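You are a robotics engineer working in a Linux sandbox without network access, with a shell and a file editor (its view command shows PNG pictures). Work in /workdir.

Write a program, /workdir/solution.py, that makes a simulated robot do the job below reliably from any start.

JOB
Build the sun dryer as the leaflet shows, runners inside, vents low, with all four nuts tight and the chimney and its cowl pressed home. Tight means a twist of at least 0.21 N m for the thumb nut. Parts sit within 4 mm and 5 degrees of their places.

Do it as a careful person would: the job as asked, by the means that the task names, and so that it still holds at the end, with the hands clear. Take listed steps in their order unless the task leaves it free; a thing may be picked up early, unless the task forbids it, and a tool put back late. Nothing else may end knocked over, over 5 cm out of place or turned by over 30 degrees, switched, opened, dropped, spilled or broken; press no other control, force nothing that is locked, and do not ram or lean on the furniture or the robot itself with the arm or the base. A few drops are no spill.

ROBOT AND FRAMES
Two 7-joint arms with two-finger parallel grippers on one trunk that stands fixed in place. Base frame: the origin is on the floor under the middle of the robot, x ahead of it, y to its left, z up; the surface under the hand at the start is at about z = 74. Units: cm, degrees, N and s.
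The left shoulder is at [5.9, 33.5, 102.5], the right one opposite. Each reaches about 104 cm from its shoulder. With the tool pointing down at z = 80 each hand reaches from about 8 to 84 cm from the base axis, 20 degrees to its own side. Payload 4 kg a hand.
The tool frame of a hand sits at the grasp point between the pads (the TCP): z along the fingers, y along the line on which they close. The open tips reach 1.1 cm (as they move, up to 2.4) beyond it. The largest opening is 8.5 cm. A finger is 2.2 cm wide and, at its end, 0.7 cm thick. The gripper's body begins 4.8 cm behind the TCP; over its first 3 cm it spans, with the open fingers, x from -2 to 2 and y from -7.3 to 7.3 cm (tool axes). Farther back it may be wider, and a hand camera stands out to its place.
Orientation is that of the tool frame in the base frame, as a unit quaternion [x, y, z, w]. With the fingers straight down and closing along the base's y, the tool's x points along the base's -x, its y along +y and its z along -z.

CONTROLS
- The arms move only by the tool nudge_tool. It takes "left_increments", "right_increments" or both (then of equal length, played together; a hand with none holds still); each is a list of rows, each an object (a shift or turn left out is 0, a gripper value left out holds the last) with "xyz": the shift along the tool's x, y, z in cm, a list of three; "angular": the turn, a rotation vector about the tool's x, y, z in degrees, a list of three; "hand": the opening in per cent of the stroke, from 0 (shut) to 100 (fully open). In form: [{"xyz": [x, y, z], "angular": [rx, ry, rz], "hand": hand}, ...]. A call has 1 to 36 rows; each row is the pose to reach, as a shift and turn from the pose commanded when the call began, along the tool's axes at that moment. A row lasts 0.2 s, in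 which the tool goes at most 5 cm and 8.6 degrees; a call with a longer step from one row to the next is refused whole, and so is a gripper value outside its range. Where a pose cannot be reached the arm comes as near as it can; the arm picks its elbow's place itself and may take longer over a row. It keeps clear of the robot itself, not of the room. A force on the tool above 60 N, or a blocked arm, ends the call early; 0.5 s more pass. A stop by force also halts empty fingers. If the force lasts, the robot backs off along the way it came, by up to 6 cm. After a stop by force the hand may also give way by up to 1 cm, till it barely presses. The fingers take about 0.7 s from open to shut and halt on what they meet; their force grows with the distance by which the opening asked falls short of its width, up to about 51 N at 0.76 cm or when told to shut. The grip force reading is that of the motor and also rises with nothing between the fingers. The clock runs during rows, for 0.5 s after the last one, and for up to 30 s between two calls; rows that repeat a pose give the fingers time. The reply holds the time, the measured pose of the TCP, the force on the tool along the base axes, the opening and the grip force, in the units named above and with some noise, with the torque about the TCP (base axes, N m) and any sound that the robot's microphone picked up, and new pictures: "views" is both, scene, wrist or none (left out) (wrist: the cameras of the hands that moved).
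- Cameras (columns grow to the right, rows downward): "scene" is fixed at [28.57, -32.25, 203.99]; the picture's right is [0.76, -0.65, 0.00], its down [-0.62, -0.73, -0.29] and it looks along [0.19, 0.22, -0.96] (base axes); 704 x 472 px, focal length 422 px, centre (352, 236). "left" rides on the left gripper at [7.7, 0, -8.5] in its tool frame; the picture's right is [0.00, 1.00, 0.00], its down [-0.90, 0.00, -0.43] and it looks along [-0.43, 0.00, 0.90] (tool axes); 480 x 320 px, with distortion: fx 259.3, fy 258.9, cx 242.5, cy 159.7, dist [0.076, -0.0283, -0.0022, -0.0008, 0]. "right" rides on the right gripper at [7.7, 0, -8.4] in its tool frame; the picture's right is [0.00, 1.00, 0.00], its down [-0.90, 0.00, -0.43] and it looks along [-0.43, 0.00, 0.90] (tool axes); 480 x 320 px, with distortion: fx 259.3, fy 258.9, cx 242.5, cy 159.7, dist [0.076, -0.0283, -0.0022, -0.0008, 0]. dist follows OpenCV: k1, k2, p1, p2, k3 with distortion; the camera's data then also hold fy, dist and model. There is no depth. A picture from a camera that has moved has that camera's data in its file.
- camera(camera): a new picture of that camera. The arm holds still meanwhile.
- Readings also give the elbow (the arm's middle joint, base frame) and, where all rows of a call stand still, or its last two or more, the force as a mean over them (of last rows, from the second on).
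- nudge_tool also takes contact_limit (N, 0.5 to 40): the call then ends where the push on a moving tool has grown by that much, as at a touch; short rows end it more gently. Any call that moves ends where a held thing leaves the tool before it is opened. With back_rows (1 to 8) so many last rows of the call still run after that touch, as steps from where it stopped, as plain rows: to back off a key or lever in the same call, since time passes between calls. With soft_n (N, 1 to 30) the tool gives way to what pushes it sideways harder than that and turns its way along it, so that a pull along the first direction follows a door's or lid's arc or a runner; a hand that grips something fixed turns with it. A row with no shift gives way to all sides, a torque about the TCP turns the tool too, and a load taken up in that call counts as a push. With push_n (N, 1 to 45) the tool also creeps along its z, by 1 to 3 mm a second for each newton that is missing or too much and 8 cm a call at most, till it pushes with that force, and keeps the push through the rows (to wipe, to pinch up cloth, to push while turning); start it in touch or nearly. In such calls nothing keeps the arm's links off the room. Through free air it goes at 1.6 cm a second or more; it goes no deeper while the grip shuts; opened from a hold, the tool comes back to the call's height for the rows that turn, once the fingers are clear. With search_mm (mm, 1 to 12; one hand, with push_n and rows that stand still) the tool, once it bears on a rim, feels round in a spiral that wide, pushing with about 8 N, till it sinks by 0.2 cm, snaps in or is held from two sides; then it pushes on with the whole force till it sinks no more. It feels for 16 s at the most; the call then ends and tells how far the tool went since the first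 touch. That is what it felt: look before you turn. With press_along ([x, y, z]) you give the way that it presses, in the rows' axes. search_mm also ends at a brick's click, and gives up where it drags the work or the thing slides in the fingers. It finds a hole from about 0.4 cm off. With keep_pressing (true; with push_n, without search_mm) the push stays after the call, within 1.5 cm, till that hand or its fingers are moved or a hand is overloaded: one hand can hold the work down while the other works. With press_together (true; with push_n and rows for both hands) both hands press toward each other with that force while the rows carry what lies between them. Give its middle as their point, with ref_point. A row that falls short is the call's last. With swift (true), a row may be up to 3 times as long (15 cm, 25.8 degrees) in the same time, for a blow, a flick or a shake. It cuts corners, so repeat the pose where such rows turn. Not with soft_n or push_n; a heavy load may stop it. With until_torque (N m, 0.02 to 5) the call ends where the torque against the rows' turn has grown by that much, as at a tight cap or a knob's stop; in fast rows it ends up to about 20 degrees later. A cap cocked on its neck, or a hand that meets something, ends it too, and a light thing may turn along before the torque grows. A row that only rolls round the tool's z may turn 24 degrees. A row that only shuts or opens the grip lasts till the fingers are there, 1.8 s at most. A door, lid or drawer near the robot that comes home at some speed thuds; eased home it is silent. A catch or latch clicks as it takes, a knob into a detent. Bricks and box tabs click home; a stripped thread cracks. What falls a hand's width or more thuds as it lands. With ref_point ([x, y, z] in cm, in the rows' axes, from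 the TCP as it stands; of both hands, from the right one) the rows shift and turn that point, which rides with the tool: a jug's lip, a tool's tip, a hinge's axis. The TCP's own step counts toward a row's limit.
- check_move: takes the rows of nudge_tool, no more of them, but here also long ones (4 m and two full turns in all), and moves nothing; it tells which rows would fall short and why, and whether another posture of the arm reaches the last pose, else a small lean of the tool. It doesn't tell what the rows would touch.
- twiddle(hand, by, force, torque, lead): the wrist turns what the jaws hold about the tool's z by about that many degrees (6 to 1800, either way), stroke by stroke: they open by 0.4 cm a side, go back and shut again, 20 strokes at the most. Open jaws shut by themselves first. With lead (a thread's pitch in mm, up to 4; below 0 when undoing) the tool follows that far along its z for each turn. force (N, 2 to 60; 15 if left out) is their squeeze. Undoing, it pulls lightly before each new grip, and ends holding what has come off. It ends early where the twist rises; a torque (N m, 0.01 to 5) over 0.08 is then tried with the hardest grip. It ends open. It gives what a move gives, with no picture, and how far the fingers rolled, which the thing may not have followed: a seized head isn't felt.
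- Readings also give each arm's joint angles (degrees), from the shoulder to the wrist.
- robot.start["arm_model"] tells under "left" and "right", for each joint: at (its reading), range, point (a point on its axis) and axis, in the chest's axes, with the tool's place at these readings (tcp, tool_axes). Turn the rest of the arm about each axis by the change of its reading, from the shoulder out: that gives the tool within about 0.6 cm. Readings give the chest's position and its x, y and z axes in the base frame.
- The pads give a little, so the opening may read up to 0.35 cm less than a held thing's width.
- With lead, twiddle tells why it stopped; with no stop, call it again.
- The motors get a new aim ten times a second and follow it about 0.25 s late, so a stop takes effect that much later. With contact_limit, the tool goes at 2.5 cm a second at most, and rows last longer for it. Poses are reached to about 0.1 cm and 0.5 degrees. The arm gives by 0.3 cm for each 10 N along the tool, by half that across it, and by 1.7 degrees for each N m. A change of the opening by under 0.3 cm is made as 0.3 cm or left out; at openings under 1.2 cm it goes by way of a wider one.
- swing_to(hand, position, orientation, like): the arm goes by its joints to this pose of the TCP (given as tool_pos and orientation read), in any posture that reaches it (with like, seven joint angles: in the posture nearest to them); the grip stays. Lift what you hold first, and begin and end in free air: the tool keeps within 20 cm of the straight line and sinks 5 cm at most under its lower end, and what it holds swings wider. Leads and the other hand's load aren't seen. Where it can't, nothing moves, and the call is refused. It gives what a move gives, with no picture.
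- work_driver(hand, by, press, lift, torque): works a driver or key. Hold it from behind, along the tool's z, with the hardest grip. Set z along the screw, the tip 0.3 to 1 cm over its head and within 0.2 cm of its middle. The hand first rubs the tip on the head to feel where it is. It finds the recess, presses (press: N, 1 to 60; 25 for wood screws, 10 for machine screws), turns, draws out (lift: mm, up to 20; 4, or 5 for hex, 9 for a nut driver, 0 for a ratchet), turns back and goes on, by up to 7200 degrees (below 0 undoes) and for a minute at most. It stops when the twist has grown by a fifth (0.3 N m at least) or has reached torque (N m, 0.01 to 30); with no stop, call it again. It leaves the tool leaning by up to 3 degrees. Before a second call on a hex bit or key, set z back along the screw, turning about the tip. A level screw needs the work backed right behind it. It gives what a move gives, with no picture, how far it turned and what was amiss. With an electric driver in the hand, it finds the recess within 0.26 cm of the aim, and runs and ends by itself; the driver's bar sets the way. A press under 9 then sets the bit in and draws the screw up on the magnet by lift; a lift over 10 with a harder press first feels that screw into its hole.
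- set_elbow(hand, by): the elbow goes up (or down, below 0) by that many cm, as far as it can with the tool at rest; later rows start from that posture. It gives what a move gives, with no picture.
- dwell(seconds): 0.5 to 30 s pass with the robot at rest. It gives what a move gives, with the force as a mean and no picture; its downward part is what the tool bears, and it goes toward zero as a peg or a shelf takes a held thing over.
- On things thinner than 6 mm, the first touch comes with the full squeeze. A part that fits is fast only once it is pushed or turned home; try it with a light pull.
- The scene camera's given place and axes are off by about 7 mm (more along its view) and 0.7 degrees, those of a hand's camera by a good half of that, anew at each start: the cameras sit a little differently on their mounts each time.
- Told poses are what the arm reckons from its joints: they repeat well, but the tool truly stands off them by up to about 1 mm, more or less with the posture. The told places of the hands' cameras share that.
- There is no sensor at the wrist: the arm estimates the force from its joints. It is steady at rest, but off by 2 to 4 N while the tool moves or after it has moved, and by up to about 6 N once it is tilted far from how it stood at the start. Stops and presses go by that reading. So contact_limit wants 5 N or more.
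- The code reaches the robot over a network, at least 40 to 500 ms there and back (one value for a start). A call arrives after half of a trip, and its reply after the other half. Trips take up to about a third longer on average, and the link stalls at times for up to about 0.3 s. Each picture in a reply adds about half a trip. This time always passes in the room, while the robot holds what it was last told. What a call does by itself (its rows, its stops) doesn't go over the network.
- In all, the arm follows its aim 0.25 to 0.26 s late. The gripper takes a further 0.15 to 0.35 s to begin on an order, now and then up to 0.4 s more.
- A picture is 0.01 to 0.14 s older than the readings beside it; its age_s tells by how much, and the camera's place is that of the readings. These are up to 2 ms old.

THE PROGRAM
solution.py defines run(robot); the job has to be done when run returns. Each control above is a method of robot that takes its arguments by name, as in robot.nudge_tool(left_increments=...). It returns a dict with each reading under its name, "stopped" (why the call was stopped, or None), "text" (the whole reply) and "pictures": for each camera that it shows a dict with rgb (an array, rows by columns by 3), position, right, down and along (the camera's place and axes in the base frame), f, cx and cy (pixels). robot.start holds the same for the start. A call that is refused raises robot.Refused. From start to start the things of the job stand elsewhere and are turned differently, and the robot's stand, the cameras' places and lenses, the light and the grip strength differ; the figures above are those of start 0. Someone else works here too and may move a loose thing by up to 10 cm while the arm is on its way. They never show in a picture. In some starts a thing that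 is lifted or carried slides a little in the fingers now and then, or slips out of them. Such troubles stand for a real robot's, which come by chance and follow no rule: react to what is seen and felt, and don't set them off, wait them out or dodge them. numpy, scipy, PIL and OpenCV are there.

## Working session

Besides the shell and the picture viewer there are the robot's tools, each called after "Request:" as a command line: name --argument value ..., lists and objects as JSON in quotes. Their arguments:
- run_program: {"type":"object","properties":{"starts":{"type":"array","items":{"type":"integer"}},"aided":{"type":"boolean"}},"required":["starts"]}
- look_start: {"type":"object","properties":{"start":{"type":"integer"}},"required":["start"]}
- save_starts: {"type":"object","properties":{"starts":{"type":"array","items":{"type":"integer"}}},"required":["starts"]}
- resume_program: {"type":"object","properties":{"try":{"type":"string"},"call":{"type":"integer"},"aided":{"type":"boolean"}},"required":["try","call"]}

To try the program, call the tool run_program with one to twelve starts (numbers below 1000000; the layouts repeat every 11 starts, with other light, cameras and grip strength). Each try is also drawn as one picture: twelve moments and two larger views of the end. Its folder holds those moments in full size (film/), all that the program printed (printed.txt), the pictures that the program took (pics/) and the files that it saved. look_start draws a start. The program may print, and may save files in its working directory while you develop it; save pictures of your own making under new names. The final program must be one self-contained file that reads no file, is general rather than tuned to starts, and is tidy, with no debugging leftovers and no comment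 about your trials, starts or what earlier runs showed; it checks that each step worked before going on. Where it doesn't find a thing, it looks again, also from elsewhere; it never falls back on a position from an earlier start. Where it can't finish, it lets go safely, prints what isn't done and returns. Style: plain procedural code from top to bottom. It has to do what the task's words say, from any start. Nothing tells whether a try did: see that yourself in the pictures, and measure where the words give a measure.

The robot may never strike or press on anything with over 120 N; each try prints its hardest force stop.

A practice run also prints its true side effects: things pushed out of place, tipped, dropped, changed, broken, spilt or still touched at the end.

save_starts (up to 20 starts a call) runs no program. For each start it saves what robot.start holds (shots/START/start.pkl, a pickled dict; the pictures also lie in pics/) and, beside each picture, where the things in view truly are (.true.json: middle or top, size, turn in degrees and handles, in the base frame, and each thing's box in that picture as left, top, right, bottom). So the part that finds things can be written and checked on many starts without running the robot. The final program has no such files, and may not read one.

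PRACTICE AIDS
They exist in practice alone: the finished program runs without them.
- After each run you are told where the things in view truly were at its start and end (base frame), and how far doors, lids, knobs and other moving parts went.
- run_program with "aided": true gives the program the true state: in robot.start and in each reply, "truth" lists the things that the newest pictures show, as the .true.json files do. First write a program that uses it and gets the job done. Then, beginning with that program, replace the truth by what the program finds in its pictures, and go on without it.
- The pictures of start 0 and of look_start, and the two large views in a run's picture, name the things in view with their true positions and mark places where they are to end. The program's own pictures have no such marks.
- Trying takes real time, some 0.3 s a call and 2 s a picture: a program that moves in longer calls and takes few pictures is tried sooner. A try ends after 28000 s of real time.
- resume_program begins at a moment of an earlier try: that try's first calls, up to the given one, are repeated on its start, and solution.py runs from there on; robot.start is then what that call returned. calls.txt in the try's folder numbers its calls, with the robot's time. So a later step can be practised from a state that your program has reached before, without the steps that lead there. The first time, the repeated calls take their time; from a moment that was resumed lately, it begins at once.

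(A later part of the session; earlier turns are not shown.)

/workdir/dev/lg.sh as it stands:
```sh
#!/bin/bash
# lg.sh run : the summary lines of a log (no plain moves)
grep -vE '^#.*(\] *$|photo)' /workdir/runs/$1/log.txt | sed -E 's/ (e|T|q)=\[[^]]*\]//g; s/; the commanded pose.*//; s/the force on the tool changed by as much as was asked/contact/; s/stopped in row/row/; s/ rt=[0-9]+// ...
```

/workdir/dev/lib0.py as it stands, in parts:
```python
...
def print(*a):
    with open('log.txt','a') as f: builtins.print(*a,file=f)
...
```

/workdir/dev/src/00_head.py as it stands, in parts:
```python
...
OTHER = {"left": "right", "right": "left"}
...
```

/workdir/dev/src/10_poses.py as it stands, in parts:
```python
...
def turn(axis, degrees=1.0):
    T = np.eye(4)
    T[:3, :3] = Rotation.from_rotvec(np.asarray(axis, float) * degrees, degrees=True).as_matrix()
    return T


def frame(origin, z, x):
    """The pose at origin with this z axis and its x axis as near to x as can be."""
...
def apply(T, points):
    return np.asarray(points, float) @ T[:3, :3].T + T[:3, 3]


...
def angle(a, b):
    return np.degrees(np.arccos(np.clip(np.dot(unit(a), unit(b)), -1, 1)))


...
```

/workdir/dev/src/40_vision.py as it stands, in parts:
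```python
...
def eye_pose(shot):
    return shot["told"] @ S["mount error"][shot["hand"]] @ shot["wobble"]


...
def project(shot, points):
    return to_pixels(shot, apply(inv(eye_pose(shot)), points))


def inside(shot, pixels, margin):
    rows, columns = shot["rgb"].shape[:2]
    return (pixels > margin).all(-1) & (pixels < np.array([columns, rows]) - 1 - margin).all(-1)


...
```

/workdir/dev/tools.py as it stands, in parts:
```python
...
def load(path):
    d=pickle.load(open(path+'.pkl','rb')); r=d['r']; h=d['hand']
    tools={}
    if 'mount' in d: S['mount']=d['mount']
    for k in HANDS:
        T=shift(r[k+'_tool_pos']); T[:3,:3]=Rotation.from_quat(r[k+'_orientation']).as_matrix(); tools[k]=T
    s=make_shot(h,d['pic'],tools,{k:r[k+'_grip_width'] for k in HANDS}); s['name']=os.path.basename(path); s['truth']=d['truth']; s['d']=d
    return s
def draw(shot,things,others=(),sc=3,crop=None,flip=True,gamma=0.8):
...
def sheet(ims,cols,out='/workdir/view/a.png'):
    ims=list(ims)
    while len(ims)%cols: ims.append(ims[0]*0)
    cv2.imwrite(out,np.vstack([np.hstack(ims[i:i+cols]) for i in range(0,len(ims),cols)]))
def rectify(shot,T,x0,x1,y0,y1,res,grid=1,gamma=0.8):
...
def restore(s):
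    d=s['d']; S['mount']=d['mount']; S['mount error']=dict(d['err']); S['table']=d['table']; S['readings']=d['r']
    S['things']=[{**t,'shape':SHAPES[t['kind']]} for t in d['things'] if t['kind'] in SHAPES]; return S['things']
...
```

Request:
run_program --starts '[17,18,19,20,21]' --aided true

```text
start 17: the program ran to its end; ended at 223 s after 95 calls; force stops 0; side effects: none; picture: runs/021_start17/film.png
truly, at the start (base frame, cm): dryer base middle [49.2, -15.4, 75.2], turned -90.0 degrees; corner post middle [33.5, -37.8, 82.4], turned -90.0 degrees; corner post middle [38.7, -37.9, 82.4], turned -90.0 degrees; corner post middle [43.9, -37.9, 82.4], turned -90.0 degrees; corner post middle [49.1, -38.0, 82.4], turned -90.0 degrees; end wall middle [66.7, -21.5, 80.3], turned 73.0 degrees; vented wall middle [73.8, -23.7, 80.3], turned -107.0 degrees; end wall middle [69.9, -22.5, 80.3], turned 73.0 degrees; vented wall middle [77.0, -24.7, 80.3], turned -107.0 degrees; heat plate middle [65.5, 31.9, 75.4], turned -94.0 degrees; drying screen middle [33.8, -58.1, 75.4], turned -94.0 degrees; drying screen middle [72.5, -54.3, 75.4], turned -57.0 degrees; glazed lid middle [39.0, 35.8, 75.9], turned 79.0 degrees; thermometer middle [37.4, 11.1, 75.7], turned -104.0 degrees; thumb nut middle [28.0, 8.2, 74.8], turned 133.0 degrees; thumb nut middle [71.0, 3.0, 74.8], turned -65.0 degrees
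truly, at the end (base frame, cm): dryer base middle [49.2, -15.4, 75.2], turned -90.0 degrees; corner post middle [58.5, -2.3, 82.2], turned 179.0 degrees; corner post middle [40.0, -28.6, 82.2], turned -1.0 degrees; corner post middle [46.1, -16.2, 77.6], turned 173.0 degrees; corner post middle [40.1, -2.2, 82.2], turned -91.0 degrees; end wall middle [66.7, -21.5, 80.3], turned 73.0 degrees; vented wall middle [73.8, -23.7, 80.3], turned -107.0 degrees; end wall middle [69.9, -22.5, 80.3], turned 73.0 degrees; vented wall middle [77.0, -24.7, 80.3], turned -107.0 degrees; heat plate middle [65.5, 31.9, 75.4], turned -94.0 degrees; drying screen middle [33.8, -58.1, 75.4], turned -94.0 degrees; drying screen middle [72.5, -54.3, 75.4], turned -57.0 degrees; glazed lid middle [39.0, 35.8, 75.9], turned 79.0 degrees; thermometer middle [37.4, 11.1, 75.7], turned -104.0 degrees; thumb nut middle [28.0, 8.2, 74.8], turned 133.0 degrees; thumb nut middle [71.0, 3.0, 74.8], turned -65.0 degrees
the right hand did not get there (stopped in row 12 (right hand): the held thing left the tool; the commanded pose is now the measured one)
the post has to be taken in another way
there is no way to take the post to its place
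there is no way to take the post to its place
there is no way to take the post to its place
there is no way to take the post to its place
there is no way to take the post to its place
there is no way to take the post to its place
there is no way to take the post to its place
there is no way to take the post to its place
Not built in: post, end wall, end wall, vented wall, vented wall, heat plate, screen, screen, lid, nut, nut, nut, nut, chimney, thermometer, cowl

start 18: the program ran to its end; ended at 1092 s after 416 calls; force stops 0; side effects: none; picture: runs/021_start18/film.png
truly, at the start (base frame, cm): dryer base middle [50.4, -9.4, 75.2], turned -90.0 degrees; corner post middle [46.6, -31.2, 82.4], turned -99.0 degrees; corner post middle [51.7, -32.1, 82.4], turned -99.0 degrees; corner post middle [56.8, -32.9, 82.4], turned -99.0 degrees; corner post middle [62.0, -33.7, 82.4], turned -99.0 degrees; end wall middle [68.5, -3.5, 80.3], turned 89.0 degrees; vented wall middle [76.0, -3.6, 80.3], turned -91.0 degrees; end wall middle [71.9, -3.6, 80.3], turned 89.0 degrees; vented wall middle [79.4, -3.7, 80.3], turned -91.0 degrees; heat plate middle [67.5, 36.2, 75.4], turned -84.0 degrees; drying screen middle [36.4, -55.2, 75.4], turned -82.0 degrees; drying screen middle [72.3, -59.0, 75.4], turned -128.0 degrees; glazed lid middle [37.9, 35.9, 75.9], turned -87.0 degrees; thermometer middle [29.8, 10.5, 75.7], turned -23.0 degrees; thumb nut middle [71.4, 10.7, 74.8], turned 129.0 degrees; thumb nut middle [34.0, -6.9, 74.8], turned 28.0 degrees
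truly, at the end (base frame, cm): dryer base middle [50.4, -9.4, 75.2], turned -90.0 degrees; corner post middle [41.3, 3.8, 82.2], turned -90.0 degrees; corner post middle [59.5, -22.7, 82.2], turned 90.0 degrees; corner post middle [41.0, -22.6, 82.2], turned 0.0 degrees; end wall middle [50.5, 3.4, 81.9], turned 180.0 degrees; vented wall middle [59.6, -9.5, 81.9], turned -91.0 degrees; end wall middle [50.2, -22.2, 81.9], turned 0.0 degrees; vented wall middle [41.2, -9.4, 81.9], turned -91.0 degrees; heat plate middle [50.4, -9.5, 77.8], turned -90.0 degrees; drying screen middle [50.3, -9.4, 85.0], turned -91.0 degrees; drying screen middle [50.4, -9.3, 82.2], turned -91.0 degrees; glazed lid middle [50.3, -9.4, 89.3], turned -91.0 degrees; thermometer middle [50.4, -1.5, 88.3], turned -68.0 degrees; thumb nut middle [59.7, 3.7, 90.0], turned 111.0 degrees; thumb nut middle [59.5, -22.7, 90.0], turned -24.0 degrees; thumb nut middle [41.2, 3.8, 90.0], turned 157.0 degrees
the vented wall did not go in
the fingers met something on their way to the nut
the fingers met something on their way to the nut
the fingers met something on their way to the nut
the fingers met something on their way to the nut
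The sun dryer is built.

start 19: the program ran to its end; ended at 327 s after 177 calls; force stops 0; side effects: none; picture: runs/021_start19/film.png
truly, at the start (base frame, cm): dryer base middle [50.9, -6.4, 75.2], turned -87.0 degrees; corner post middle [45.6, -28.5, 82.4], turned -88.0 degrees; corner post middle [50.8, -28.3, 82.4], turned -88.0 degrees; corner post middle [56.0, -28.1, 82.4], turned -88.0 degrees; corner post middle [61.2, -28.0, 82.4], turned -88.0 degrees; end wall middle [67.1, -8.0, 80.3], turned 90.0 degrees; vented wall middle [74.5, -8.1, 80.3], turned -90.0 degrees; end wall middle [70.5, -8.1, 80.3], turned 90.0 degrees; vented wall middle [77.9, -8.1, 80.3], turned -90.0 degrees; heat plate middle [63.3, 47.3, 75.4], turned 88.0 degrees; drying screen middle [36.7, -49.5, 75.4], turned -81.0 degrees; drying screen middle [64.5, -53.4, 75.4], turned -49.0 degrees; glazed lid middle [38.3, 41.3, 75.9], turned -86.0 degrees; thermometer middle [33.1, 7.1, 75.2], turned 97.0 degrees; thumb nut middle [32.5, 10.8, 74.8], turned -112.0 degrees; thumb nut middle [78.7, 17.0, 74.8], turned 74.0 degrees
truly, at the end (base frame, cm): dryer base middle [50.9, -6.4, 75.2], turned -87.0 degrees; corner post middle [41.0, 6.3, 82.2], turned -86.0 degrees; corner post middle [59.4, 7.2, 82.2], turned -87.0 degrees; corner post middle [42.4, -20.1, 82.2], turned 3.0 degrees; corner post middle [60.8, -19.1, 82.2], turned 93.0 degrees; end wall middle [66.8, -8.0, 80.2], turned 90.0 degrees; vented wall middle [74.5, -8.1, 80.3], turned -90.0 degrees; end wall middle [70.4, -8.1, 80.3], turned 90.0 degrees; vented wall middle [77.9, -8.1, 80.3], turned -90.0 degrees; heat plate middle [63.3, 47.3, 75.4], turned 88.0 degrees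; drying screen middle [36.7, -49.5, 75.4], turned -81.0 degrees; drying screen middle [64.5, -53.4, 75.4], turned -49.0 degrees; glazed lid middle [38.3, 41.3, 75.9], turned -86.0 degrees; thermometer middle [33.1, 7.1, 75.2], turned 97.0 degrees; thumb nut middle [32.5, 10.8, 74.8], turned -112.0 degrees; thumb nut middle [78.7, 17.0, 74.8], turned 74.0 degrees
the post has to be taken in another way
the end wall did not go in
the end wall did not go in
the end wall did not go in
the end wall did not go in
the end wall did not go in
the end wall did not go in
the end wall did not go in
the end wall did not go in
Not built in: end wall, end wall, vented wall, vented wall, heat plate, screen, screen, lid, nut, nut, nut, nut, chimney, thermometer, cowl

start 20: the program ran to its end; ended at 1094 s after 532 calls; force stops 0; side effects: none; picture: runs/021_start20/film.png
truly, at the start (base frame, cm): dryer base middle [45.1, -19.5, 75.2], turned -88.0 degrees; corner post middle [35.4, -43.1, 82.4], turned -94.0 degrees; corner post middle [40.6, -43.5, 82.4], turned -94.0 degrees; corner post middle [45.8, -43.8, 82.4], turned -94.0 degrees; corner post middle [51.0, -44.2, 82.4], turned -94.0 degrees; end wall middle [63.7, -27.1, 80.3], turned 85.0 degrees; vented wall middle [71.2, -27.9, 80.3], turned -95.0 degrees; end wall middle [67.1, -27.5, 80.3], turned 85.0 degrees; vented wall middle [74.5, -28.2, 80.3], turned -95.0 degrees; heat plate middle [59.9, 23.5, 75.4], turned 104.0 degrees; drying screen middle [28.7, -64.4, 75.4], turned -95.0 degrees; drying screen middle [49.4, -73.0, 75.4], turned 95.0 degrees; glazed lid middle [32.2, 24.4, 75.9], turned -84.0 degrees; thermometer middle [26.8, -16.4, 75.2], turned 29.0 degrees; thumb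 nut middle [32.8, 3.3, 74.8], turned -117.0 degrees; thumb nut middle [62.0, -0.4, 74.8], turned 146.0 degrees
truly, at the end (base frame, cm): dryer base middle [45.2, -19.4, 75.2], turned -88.0 degrees; corner post middle [55.0, -32.2, 82.2], turned 93.0 degrees; corner post middle [36.6, -33.0, 82.2], turned 3.0 degrees; corner post middle [53.9, -5.8, 82.2], turned -178.0 degrees; corner post middle [35.5, -6.6, 82.2], turned -87.0 degrees; end wall middle [44.7, -6.6, 81.9], turned -178.0 degrees; vented wall middle [54.4, -19.1, 81.9], turned -88.0 degrees; end wall middle [45.7, -32.2, 81.9], turned 2.0 degrees; vented wall middle [36.0, -19.8, 81.9], turned -88.0 degrees; heat plate middle [45.2, -19.5, 77.8], turned 92.0 degrees; drying screen middle [45.1, -19.4, 85.0], turned -88.0 degrees; drying screen middle [45.1, -19.4, 82.2], turned 92.0 degrees; glazed lid middle [45.2, -19.5, 89.3], turned -87.0 degrees; thermometer middle [23.6, -9.9, 75.7], turned 25.0 degrees; thumb nut middle [35.5, -6.6, 90.0], turned -111.0 degrees; thumb nut middle [55.0, -32.2, 90.0], turned 114.0 degrees
the end wall did not go in
the fingers closed to 0.0 cm on the screen
the screen was not where it had been
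the left hand did not get there (stopped in row 22 (left hand): the held thing left the tool; the commanded pose is now the measured one)
the right hand did not get there (stopped in row 7 (right hand): the held thing left the tool; the commanded pose is now the measured one)
the thermometer was not where it had been
the thermometer was not where it had been
the thermometer was not where it had been
the thermometer was not where it had been
the thermometer was not where it had been
the thermometer was not where it had been
Not built in: thermometer, cowl

start 21: the program ran to its end; ended at 873 s after 405 calls; force stops 0; side effects: none; picture: runs/021_start21/film.png
truly, at the start (base frame, cm): dryer base middle [55.6, -20.8, 75.2], turned -91.0 degrees; corner post middle [54.9, -46.4, 82.4], turned -84.0 degrees; corner post middle [60.1, -45.8, 82.4], turned -84.0 degrees; corner post middle [65.3, -45.3, 82.4], turned -84.0 degrees; corner post middle [70.4, -44.7, 82.4], turned -84.0 degrees; end wall middle [75.4, -22.9, 80.3], turned 88.0 degrees; vented wall middle [82.9, -23.2, 80.3], turned -92.0 degrees; end wall middle [78.8, -23.1, 80.3], turned 88.0 degrees; vented wall middle [86.3, -23.3, 80.3], turned -92.0 degrees; heat plate middle [73.5, 27.4, 75.4], turned -77.0 degrees; drying screen middle [39.4, -63.8, 75.4], turned -91.0 degrees; drying screen middle [71.8, -66.4, 75.4], turned 134.0 degrees; glazed lid middle [44.8, 29.5, 75.9], turned 83.0 degrees; thermometer middle [36.2, -22.9, 75.7], turned -74.0 degrees; thumb nut middle [67.5, 6.7, 74.8], turned 90.0 degrees; thumb nut middle [60.5, 7.5, 74.8], turned -127.0 degrees
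truly, at the end (base frame, cm): dryer base middle [55.6, -20.8, 75.2], turned -91.0 degrees; corner post middle [64.7, -34.1, 82.2], turned 89.0 degrees; corner post middle [64.9, -7.7, 82.2], turned 179.0 degrees; corner post middle [46.5, -7.5, 82.2], turned -91.0 degrees; corner post middle [46.3, -33.8, 82.2], turned -1.0 degrees; end wall middle [55.5, -33.6, 81.9], turned -1.0 degrees; vented wall middle [46.4, -20.6, 81.9], turned -91.0 degrees; end wall middle [55.7, -8.0, 81.9], turned 179.0 degrees; vented wall middle [64.8, -20.9, 81.9], turned -90.0 degrees; heat plate middle [55.5, -20.8, 77.8], turned -90.0 degrees; drying screen middle [55.6, -20.7, 82.2], turned -91.0 degrees; drying screen middle [55.6, -20.8, 85.0], turned -91.0 degrees; glazed lid middle [55.6, -20.7, 89.3], turned -90.0 degrees; thermometer middle [55.7, -12.9, 88.3], turned -30.0 degrees; thumb nut middle [46.3, -33.8, 90.0], turned 111.0 degrees; thumb nut middle [46.6, -7.5, 90.0], turned -23.0 degrees
the chimney has left the fingers
the chimney was not where it had been
The sun dryer is built.
```

```bash
cd /workdir; dev/lg.sh 021_start19 170 | sed -n '/CHECKPOINT 0/,/STEP DONE post/p'; grep -B3 'pre-grasp post' runs/021_start19/log.txt | grep photo; grep -E '^post' runs/021_start19/log.txt
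```

```text
CHECKPOINT 0 call 30
PLAN post right 0.2 slant 0 0
pre-grasp post 0.8560606060606061 128.0 [ 0.04 -0.05 -0. -0.54 -0.02 1.08]
in hand 2 0.90 172.0 [ 0.16 0.02 0.01 0.11 -0.32 0.03] host 0.90 all 0.90 [ 0.02 0.04 -0.02 0.01 -0.01 0.04]
lowered None [ 0.03 0.01 -0.04 -0.09 -0.01 0.16]
placed 0.88 129.0 [ 0. -0.08 -0.04 -0.33 0.01 0.63]
PLAN post right 0.4 slant 0 0
pre-grasp post 0.9245283018867925 102.0 [ 0.06 0.01 -0. -0.36 -0.56 -89.98]
TROUBLE the post has to be taken in another way
PLAN post right 0.1 slant 0 0
pre-grasp post 0.94 96.0 [ 0.06 0.05 -0. 0.06 -0.09 0.02]
in hand 2 0.88 143.0 [ 0.14 0.01 0.05 0.02 -0.28 0.02] host 0.85 all 0.86 [ 0.01 -0.02 -0.01 -0.01 -0. -0.03]
lowered None [-0.03 0.05 -0.06 0.1 0.07 0.1 ]
placed 0.82 102.0 [-0.03 -0.02 -0.06 -0.03 -0.18 0.02]
PLAN post right 0.3 slant 0 0
pre-grasp post 0.8280254777070064 153.0 [ 0.08 -0.01 0. -0.5 -0.27 0.11]
in hand 2 0.96 196.0 [ 0.12 0.02 0.06 -0.14 -0.09 0.01] host 0.97 all 0.95 [-0.02 -0.01 -0.02 -0.01 0.01 0.08]
lowered None [ 0.01 0.05 0.04 0.07 -0.17 -0.32]
placed 0.92 138.0 [ 0.01 0.05 0.15 -0.43 0.27 0.07]
PLAN post right 0.7 slant 0 0
pre-grasp post 0.8611111111111112 104.0 [ 0.04 -0. 0. -0.54 -0.65 -1.38]
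in hand 2 0.92 174.0 [ 0.01 0.02 0.25 -0.04 -0.75 -0. ] host 0.75 all 0.80 [ 0.09 -0.02 -0. 0. -0.01 0.04]
lowered None [ 0.06 0. -0.03 -0.2 -0.01 0.39]
placed 0.86 102.0 [ 0.04 -0.03 0.07 -0. -0.2 0.27]
STEP DONE post
#32 photo right s015
#48 photo right s019
#50 photo right s020
#67 photo right s024
#84 photo right s028
post [ 45.57 -28.49  76.6 ] yaw -88.8 tip 0.0 seen 0.92 
post [ 50.76 -28.29  76.6 ] yaw -88.0 tip 0.2 seen 0.85 
post [ 55.93 -28.11  76.6 ] yaw -88.7 tip 0.4 seen 0.93 
post [ 61.12 -27.96  76.6 ] yaw -87.0 tip 0.6 seen 0.93 
post rack [ 53.34 -28.21  74.  ] yaw 92.0 tip 0.0 seen 0.00 
```

```bash
cd /workdir; cat > dev/t.py <<'E'
exec(open('/workdir/dev/tools.py').read())
ims=[]
for n in (19,21,22,23):
    s=load(f'/workdir/runs/021_start19/s{n:03d}'); th=restore(s)
    t=[t for t in th if t.get('hand')] or [min([t for t in th if t['kind']=='post'],key=lambda t:np.linalg.norm(t['pose'][:2,3]-s['tools']['right'][:2,3]))]
    ims.append(draw(s,t,th,sc=3.5,crop=(700,600)))
    if n in(19,22):
        im=draw(s,[],th,sc=1.5); ims.append(cv2.resize(im,(700,600)))
sheet(ims,3)
E
python3 dev/t.py
```

```text
(no output)
```

View /workdir/view/a.png

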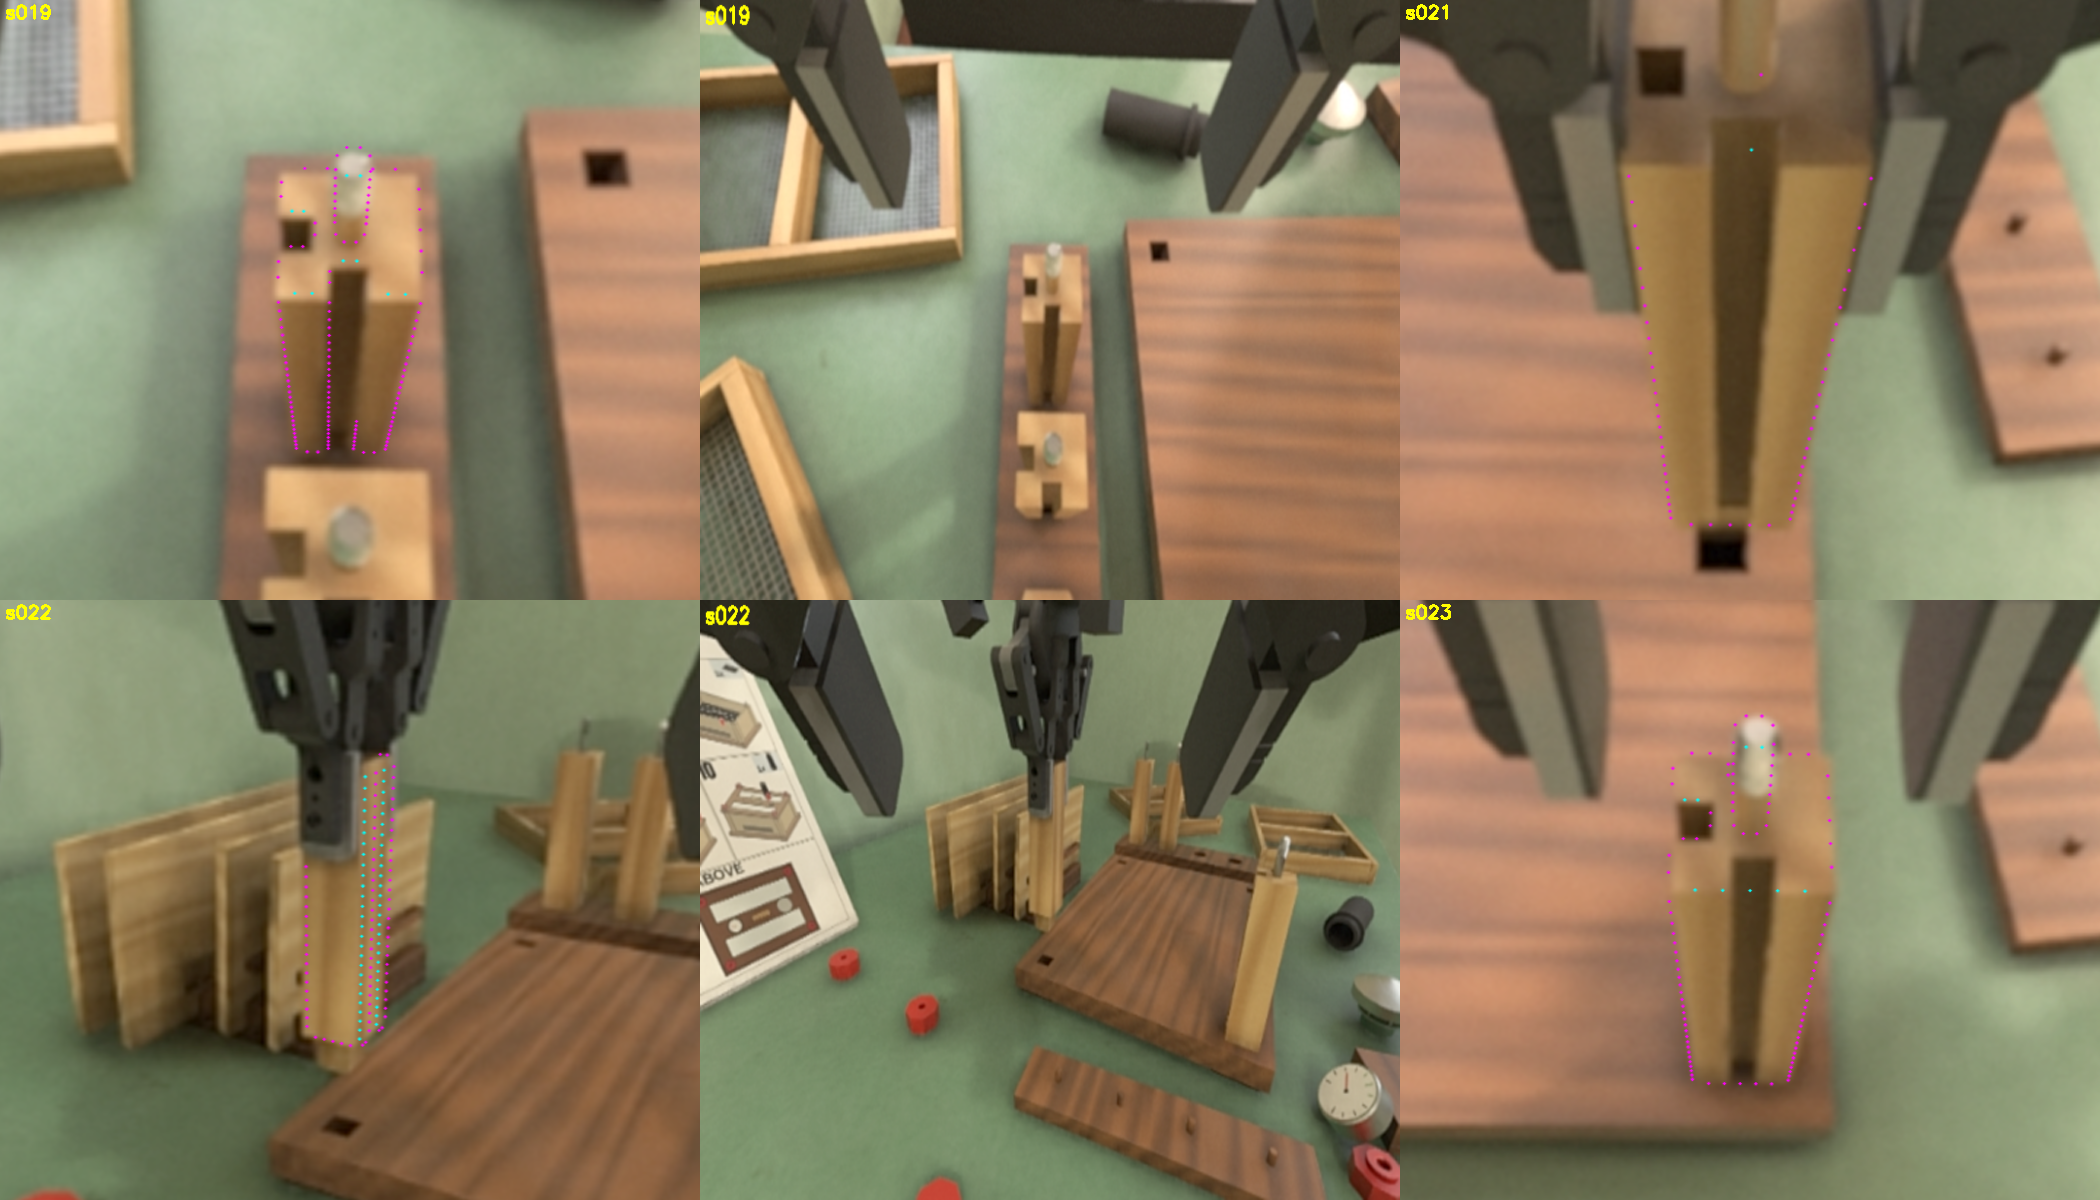

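```bash
cd /workdir; dev/lg.sh 021_start18 200 | grep -E -B4 -A1 'TROUBLE' | cut -c1-190 | head -50; echo ======; dev/lg.sh 021_start20 200 | grep -E -B4 -A3 'TROUBLE the (end|left|right)' | cut -c1-190; echo =====;  dev/lg.sh 021_start21 200 | grep -E -B4 -A3 'TROUBLE' | cut -c1-190; grep -h RELAY runs/021*/log.txt; grep -h peek runs/021*/log.txt | awk '{printf "%s/%s ",$2,$(NF-1)}'
```

```text
in hand 2 0.79 154.0 [-0.35 -0.01 0.15 0.24 -0.17 -0.13] host 0.95 all 0.76 [-0.01 -0.02 -0.06 0. 0.01 0.13]
peek 0.91 [-0.06 -0.01 -0.24 0.13 1.94 0.05]
#171 t=354.3 advance/install/lower r nudge n=21 p=[41.17, -12.66, 91.98] F=[-0.2, -3.5, 0.9] w=0.6 row 13 (right hand): contact
lowered row 13 (right hand): contact
TROUBLE the vented wall did not go in
in hand 2 0.65 96.0 [-0.8 0. -0.13 -0.02 23.4 -0.08] host 0.76 all 0.78 [-0.04 0.01 -0.01 0.01 -0. 0.01]
--
nut seen 0.90 [ 59.51 -22.58 89.01]
PLAN nut right 2.4 slant 0 0
pre-grasp nut 0.8043478260869565 42.0 [-0.03 0.11 -0. 0.01 0. 0. ]
#320 t=752.9 fetch/pick_up/grip r nudge n=8 p=[44.03, 10.07, 80.21] F=[-0.1, -0.8, 1.1] w=4.2 row 7 (right hand): contact
TROUBLE the fingers met something on their way to the nut
PLAN nut left 2.6 slant 0 0
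pre-grasp nut 0.8913043478260869 42.0 [ 0.03 -0.15 0. 0. 0.01 -0.24]
#326 t=798.8 fetch/pick_up/grip l nudge n=8 p=[44.05, 9.91, 80.22] F=[0.5, 0.3, 1.5] w=4.2 row 6 (left hand): contact
TROUBLE the fingers met something on their way to the nut
PLAN nut right 4.2 slant 0 0
pre-grasp nut 0.8913043478260869 42.0 [-0.03 0.16 -0. 0. 0.01 0.47]
#332 t=843.1 fetch/pick_up/grip r nudge n=8 p=[43.53, 9.96, 80.23] F=[-0.4, -0.8, 2.0] w=4.28 row 7 (right hand): contact
TROUBLE the fingers met something on their way to the nut
PLAN nut left 4.4 slant 0 0
pre-grasp nut 0.8695652173913043 42.0 [-0.03 -0.03 -0. 0. 0. -0.51]
#338 t=886.9 fetch/pick_up/grip l nudge n=8 p=[43.61, 9.94, 80.23] F=[0.0, 1.8, 0.7] w=4.2 row 7 (left hand): contact
TROUBLE the fingers met something on their way to the nut
PLAN nut left 4.7 slant 30 30
======
in hand 2 0.90 218.0 [-0.16 0.01 -0.04 -0.12 -0.33 -0.03] host 0.71 all 0.82 [-0.07 -0.05 -0.01 0.01 -0.02 0.07]
peek 0.93 [-0.05 0. 0.08 -0.04 0.2 -0.04]
#132 t=263.6 advance/install/lower r nudge n=20 p=[45.96, -32.5, 88.7] F=[1.0, -1.3, -5.7] w=0.59 row 18 (right hand): contact
lowered row 18 (right hand): contact
TROUBLE the end wall did not go in
in hand 2 0.81 203.0 [ 0.33 -0. 0.05 -0.01 0.19 0.04] host 0.97 all 0.79 [ 0.15 0.1 0. 0.01 0. -0.05]
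peek 0.84 [-0.02 0. -0.03 -0.06 0.55 -0.01]
lowered None [-0.01 -0.08 -0.02 -0.11 0.1 -0.2 ]
--
pre-grasp chimney 0.9 116.0 [-0. -0.03 0.02 0.36 0.05 0.01]
PLAN chimney left 4.9 slant 32 60
pre-grasp chimney 0.7894736842105263 110.0 [ 0. 0.3 -0.15 0.16 0.03 0.01]
#377 t=742.2 advance/install/travel l nudge n=33 p=[60.28, -12.04, 98.71] F=[1.2, -0.6, 0.1] w=0.0 row 22 (left hand): the held thing left the tool
TROUBLE the left hand did not get there (row 22 (left hand): the held thing left the tool
PLAN chimney left 4.4 slant 42 50
pre-grasp chimney 0.8632478632478633 113.0 [-0. 0.08 0.01 0.5 -0.01 0.02]
in hand 2 0.76 171.0 [ 0.02 -0.02 -0.07 0.07 -0.18 -0.05] host 0.96 all 0.78 [ 0.02 -0.04 0.04 0.05 -0.11 -0.11]
--
CHECKPOINT 9 call 418
PLAN thermometer right 3.2 slant 47 0
pre-grasp thermometer 0.6818181818181818 40.0 [ 0.22 0.05 0.24 -1.06 -0.01 0.98]
#425 t=859.9 advance/install/travel r nudge n=25 p=[26.56, -14.1, 89.48] F=[-0.2, 0.3, -1.2] w=0.0 row 7 (right hand): the held thing left the tool
TROUBLE the right hand did not get there (row 7 (right hand): the held thing left the tool
PLAN thermometer right 3.1 slant 47 0
pre-grasp thermometer 0.1111111111111111 14.0 [ 1.77 -0.15 1.87 129.39 0.16 -122.09]
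second look 0.22641509433962265 49.0 [ 1.63 -0.04 1.73 127.67 0.16 -120.46]
=====
CHECKPOINT 8 call 329
PLAN chimney right 5.4 slant 22 70
pre-grasp chimney 0.9285714285714286 122.0 [ 0. 0.05 -0.07 0.1 0.07 0. ]
#335 t=712.7 fetch/pick_up/lift r nudge n=4 p=[40.89, -44.62, 80.83] F=[0.8, 0.1, -2.0] w=0.0 row 4 (right hand): the held thing left the tool
TROUBLE the chimney has left the fingers
PLAN chimney right 5.2 slant 22 70
pre-grasp chimney 0.008064516129032258 120.0 [ 0. -0.01 -0.01 -2.08 -0.01 -0.07]
second look 0.004081632653061225 241.0 [-0. 0.08 0.02 -0.36 0. -0.01]
TROUBLE the chimney was not where it had been
PLAN chimney right 4.5 slant 32 60
pre-grasp chimney 0.9122807017543859 110.0 [ 0. 0.05 -0.04 -0.04 0.17 -0. ]
in hand 2 0.75 160.0 [ 0.01 -0.02 -0.03 0.01 -0.5 -0.03] host 0.84 all 0.73 [-0.1 -0.07 -0.03 -0.07 -0.17 -0.51]
RELAY chimney left [44.  13.  74.5] 1.9158633354003574 1.9999999999999472
0.75/-0.31 0.80/0.1 0.95/-0.18 0.91/1.94 0.90/0.12 0.86/0.06 0.98/-0.1 0.98/-0.15 0.86/-0.06 0.91/1.59 0.88/0.05 0.94/0.14 0.93/0.2 0.84/0.55 0.95/-0.31 0.78/-0.34 0.90/-0.41 0.95/0.13 0.97/0.12 0.88/-0.12 0.73/-0.16 0.90/0.54 0.80/0.05 0.97/0.48 0.83/-0.52 0.94/0.12 0.96/0.06 0.87/-0.01 
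```

```bash
cd /workdir; grep -nE '^#(16[4-9]|17[01]) |^in hand|^peek' runs/021_start18/log.txt | sed -E 's/ q=\[[^]]*\]//' | grep -A11 '#164' | cut -c1-230; grep -E '^#(31[6-9]|32[0-9]|33[0-9]|34[0-9]) photo' runs/021_start18/log.txt | tr '\n' ' '; echo; grep -E '^#(12[4-9]|13[0-3]) ' runs/021_start20/log.txt | sed -E 's/ q=\[[^]]*\]//' | cut -c1-230;  grep -E '^#(37[0-9]|38[0-9]|42[0-9]|43[0-9]) photo' runs/021_start20/log.txt | tr '\n' ' '
```

```text
235:#164 t=342.3 rt=402 advance/install/travel r nudge n=22  p=[41.17, -12.6, 101.05] e=[0.06, -0.07, 0.14, 0.17, 0.5, -0.01] F=[0.1, -0.1, -0.6] T=[-0.16, 0.11, 0.05] w=0.6 
236:#165 photo right s047
237:#166 t=345.7 rt=405 measure_in_hand/look_at/travel l nudge n=12  p=[50.44, 6.68, 106.14] e=[0.08, 0.02, 0.07, -0.03, -0.19, 0.2] F=[0.3, 0.0, -1.1] T=[-0.13, -0.03, -0.04] w=8.53 
238:#167 photo left s048
239:in hand 2 0.79 154.0 [-0.35 -0.01  0.15  0.24 -0.17 -0.13] host 0.95 all 0.76 [-0.01 -0.02 -0.06  0.    0.01  0.13]
240:#168 t=348.4 rt=409 advance/install/lower r nudge n=6 {'contact_limit': 9} p=[41.16, -12.2, 98.53] e=[0.06, 0.03, -0.03, -0.34, -0.43, 0.1] F=[0.2, -1.1, 0.6] T=[0.21, 0.03, 0.05] w=0.6 
241:#169 t=350.6 rt=412 advance/install/lower r nudge n=8 {'contact_limit': 7} p=[41.15, -12.26, 97.2] e=[0.05, -0.03, 0.14, 0.72, -0.02, 0.05] F=[1.2, -1.0, 4.0] T=[0.46, 0.0, 0.01] w=0.6 
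242:#170 photo left s049
243:peek 0.91 [-0.06 -0.01 -0.24  0.13  1.94  0.05]
244:#171 t=354.3 rt=419 advance/install/lower r nudge n=21 {'contact_limit': 9} p=[41.17, -12.66, 91.98] e=[0.07, -0.43, 5.02, 0.24, -0.16, -0.12] F=[-0.2, -3.5, 0.9] T=[-0.22, 0.12, -0.05] w=0.6 stopped in row 13 (right hand): th
253:in hand 2 0.65 96.0 [-0.8   0.   -0.13 -0.02 23.4  -0.08] host 0.76 all 0.78 [-0.04  0.01 -0.01  0.01 -0.    0.01]
257:peek 0.90 [ 0.03  0.   -0.1  -0.03  0.12 -0.03]
#318 photo right s086 #324 photo left s087 #330 photo right s088 #336 photo left s089 #341 photo left s090 #347 photo left s091 
#124 t=246.7 rt=309 fetch/pick_up/lift r nudge n=4  p=[66.82, -27.37, 88.89] e=[0.01, 0.01, 0.1, -0.02, -0.49, -0.08] F=[-0.4, -0.2, -1.5] T=[0.02, -0.11, -0.08] w=0.59 
#125 t=252.3 rt=314 advance/install/travel r nudge n=25  p=[45.92, -32.62, 100.8] e=[0.05, -0.06, -0.11, -0.22, 0.06, 0.28] F=[-1.1, 0.4, 0.5] T=[-0.16, -0.18, 0.08] w=0.59 
#126 photo right s037
#127 t=255.2 rt=316 measure_in_hand/look_at/travel l nudge n=7  p=[57.38, -12.35, 100.49] e=[0.08, 0.1, 0.04, -0.15, -0.39, -0.05] F=[-0.6, 0.1, -0.9] T=[-0.2, 0.33, 0.21] w=8.51 
#128 photo left s038
#129 t=257.1 rt=318 advance/install/lower r nudge n=5 {'contact_limit': 9} p=[45.95, -32.49, 98.43] e=[-0.05, -0.02, 0.06, -0.1, 0.05, -0.33] F=[-1.0, 0.2, 1.5] T=[-0.08, -0.12, 0.2] w=0.59 
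#130 t=259.2 rt=321 advance/install/lower r nudge n=8 {'contact_limit': 7} p=[46.04, -32.49, 96.77] e=[0.04, -0.02, -0.1, 0.13, 0.06, 0.02] F=[-1.3, -0.1, 1.8] T=[-0.14, -0.23, 0.03] w=0.59 
#131 photo left s039
#132 t=263.6 rt=328 advance/install/lower r nudge n=20 {'contact_limit': 9} p=[45.96, -32.5, 88.7] e=[-0.04, -0.03, 1.93, 0.02, -0.06, -0.21] F=[1.0, -1.3, -5.7] T=[-0.23, -0.15, -0.13] w=0.59 stopped in row 18 (right hand): the f
#133 t=266.8 rt=333 advance/install/lower r nudge n=13  p=[45.96, -32.44, 101.13] e=[0.0, 0.06, 0.26, 0.23, 0.12, 0.23] F=[0.6, 0.0, -0.7] T=[-0.15, 0.18, 0.01] w=0.59 
#372 photo left s099 #380 photo left s100 #382 photo left s101 #385 photo right s102 #388 photo left s103 #420 photo right s112 #427 photo right s113 #429 photo right s114 #431 photo right s115 #433 photo right s116 #435 photo right s117 #437 photo left s118 #439 photo left s119 
```

```bash
cd /workdir; cat > dev/show.py <<'E'
exec(open('/workdir/dev/tools.py').read())
# show.py cols scale run:n[:kind,kind] ...
ims=[]
for a in sys.argv[3:]:
    run,n,*k=a.split(':'); s=load(f'/workdir/runs/{run}/s{int(n):03d}'); th=restore(s); k=k[0].split(',') if k else []
    ims.append(draw(s,[t for t in th if t['kind'] in k or ('h' in k and t.get('hand'))],th,sc=float(sys.argv[2])))
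sheet(ims,int(sys.argv[1]))
E
python3 dev/show.py 3 1.3 021_start18:47:h 021_start18:48:h,post 021_start18:49:h,post 021_start18:86:nut,lid 021_start20:114:thermometer 021_start20:116:thermometer
```

```text
(no output)
```

View /workdir/view/a.png

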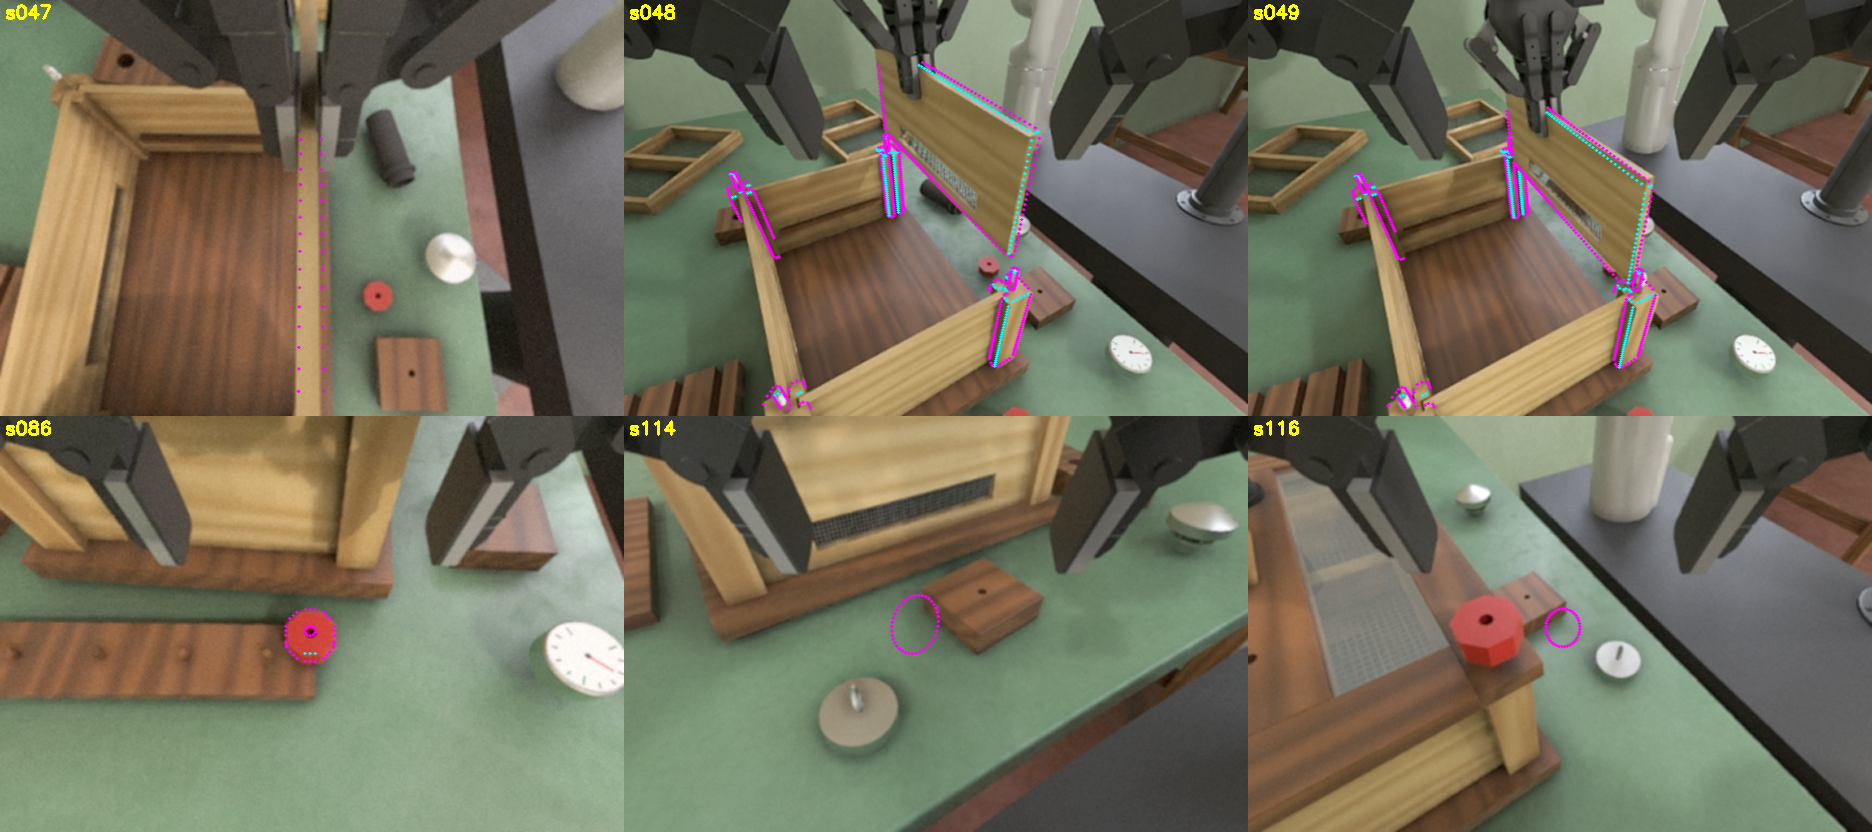

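```bash
cd /workdir
cat > dev/t.py <<'E'
exec(open('/workdir/dev/tools.py').read())
# find shots where the other hand's wrist is in view
best=[]
for f in sorted(glob.glob('/workdir/runs/021_start18/s*.pkl')):
    s=load(f[:-4]); o=s['tools'][OTHER[s['hand']]]; P=apply(o,[(0,0,-8),(0,0,-16),(0,0,-2)]); px=project(s,P)
    if inside(s,px,25).all(): best.append((np.linalg.norm(P[0]-eye_pose(s)[:3,3]),angle(P[0]-eye_pose(s)[:3,3],o[:3,2]),s['name'],angle(P[0]-eye_pose(s)[:3,3],o[:3,0])))
print(sorted(best)[:12])
ims=[]
for d,a,n,_ in [b for b in sorted(best) if 60<b[1]<120][:4]:
    s=load('/workdir/runs/021_start18/'+n); restore(s); o=s['tools'][OTHER[s['hand']]]
    sight=apply(o,(0,0,-10))-eye_pose(s)[:3,3]; T=frame(o[:3,3],np.cross(np.cross(o[:3,2],sight),o[:3,2])*-1,np.cross(o[:3,2],sight)*-1)
    if T[:3,1]@o[:3,2]>0: T=T@turn(Z,180)
    ims.append(rectify(s,T,-11,11,-2,24,20))
sheet(ims,4)
E
python3 dev/t.py
```

```text
[]Traceback (most recent call last):
  File "/workdir/dev/t.py", line 14, in <module>
    sheet(ims,4)
    ~~~~~^^^^^^^
  File "<string>", line 37, in sheet
    return _nx.concatenate(arrs, 0, dtype=dtype, casting=casting)
           ~~~~~~~~~~~~~~~^^^^^^^^^^^^^^^^^^^^^^^^^^^^^^^^^^^^^^^
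ValueError: need at least one array to concatenate
```

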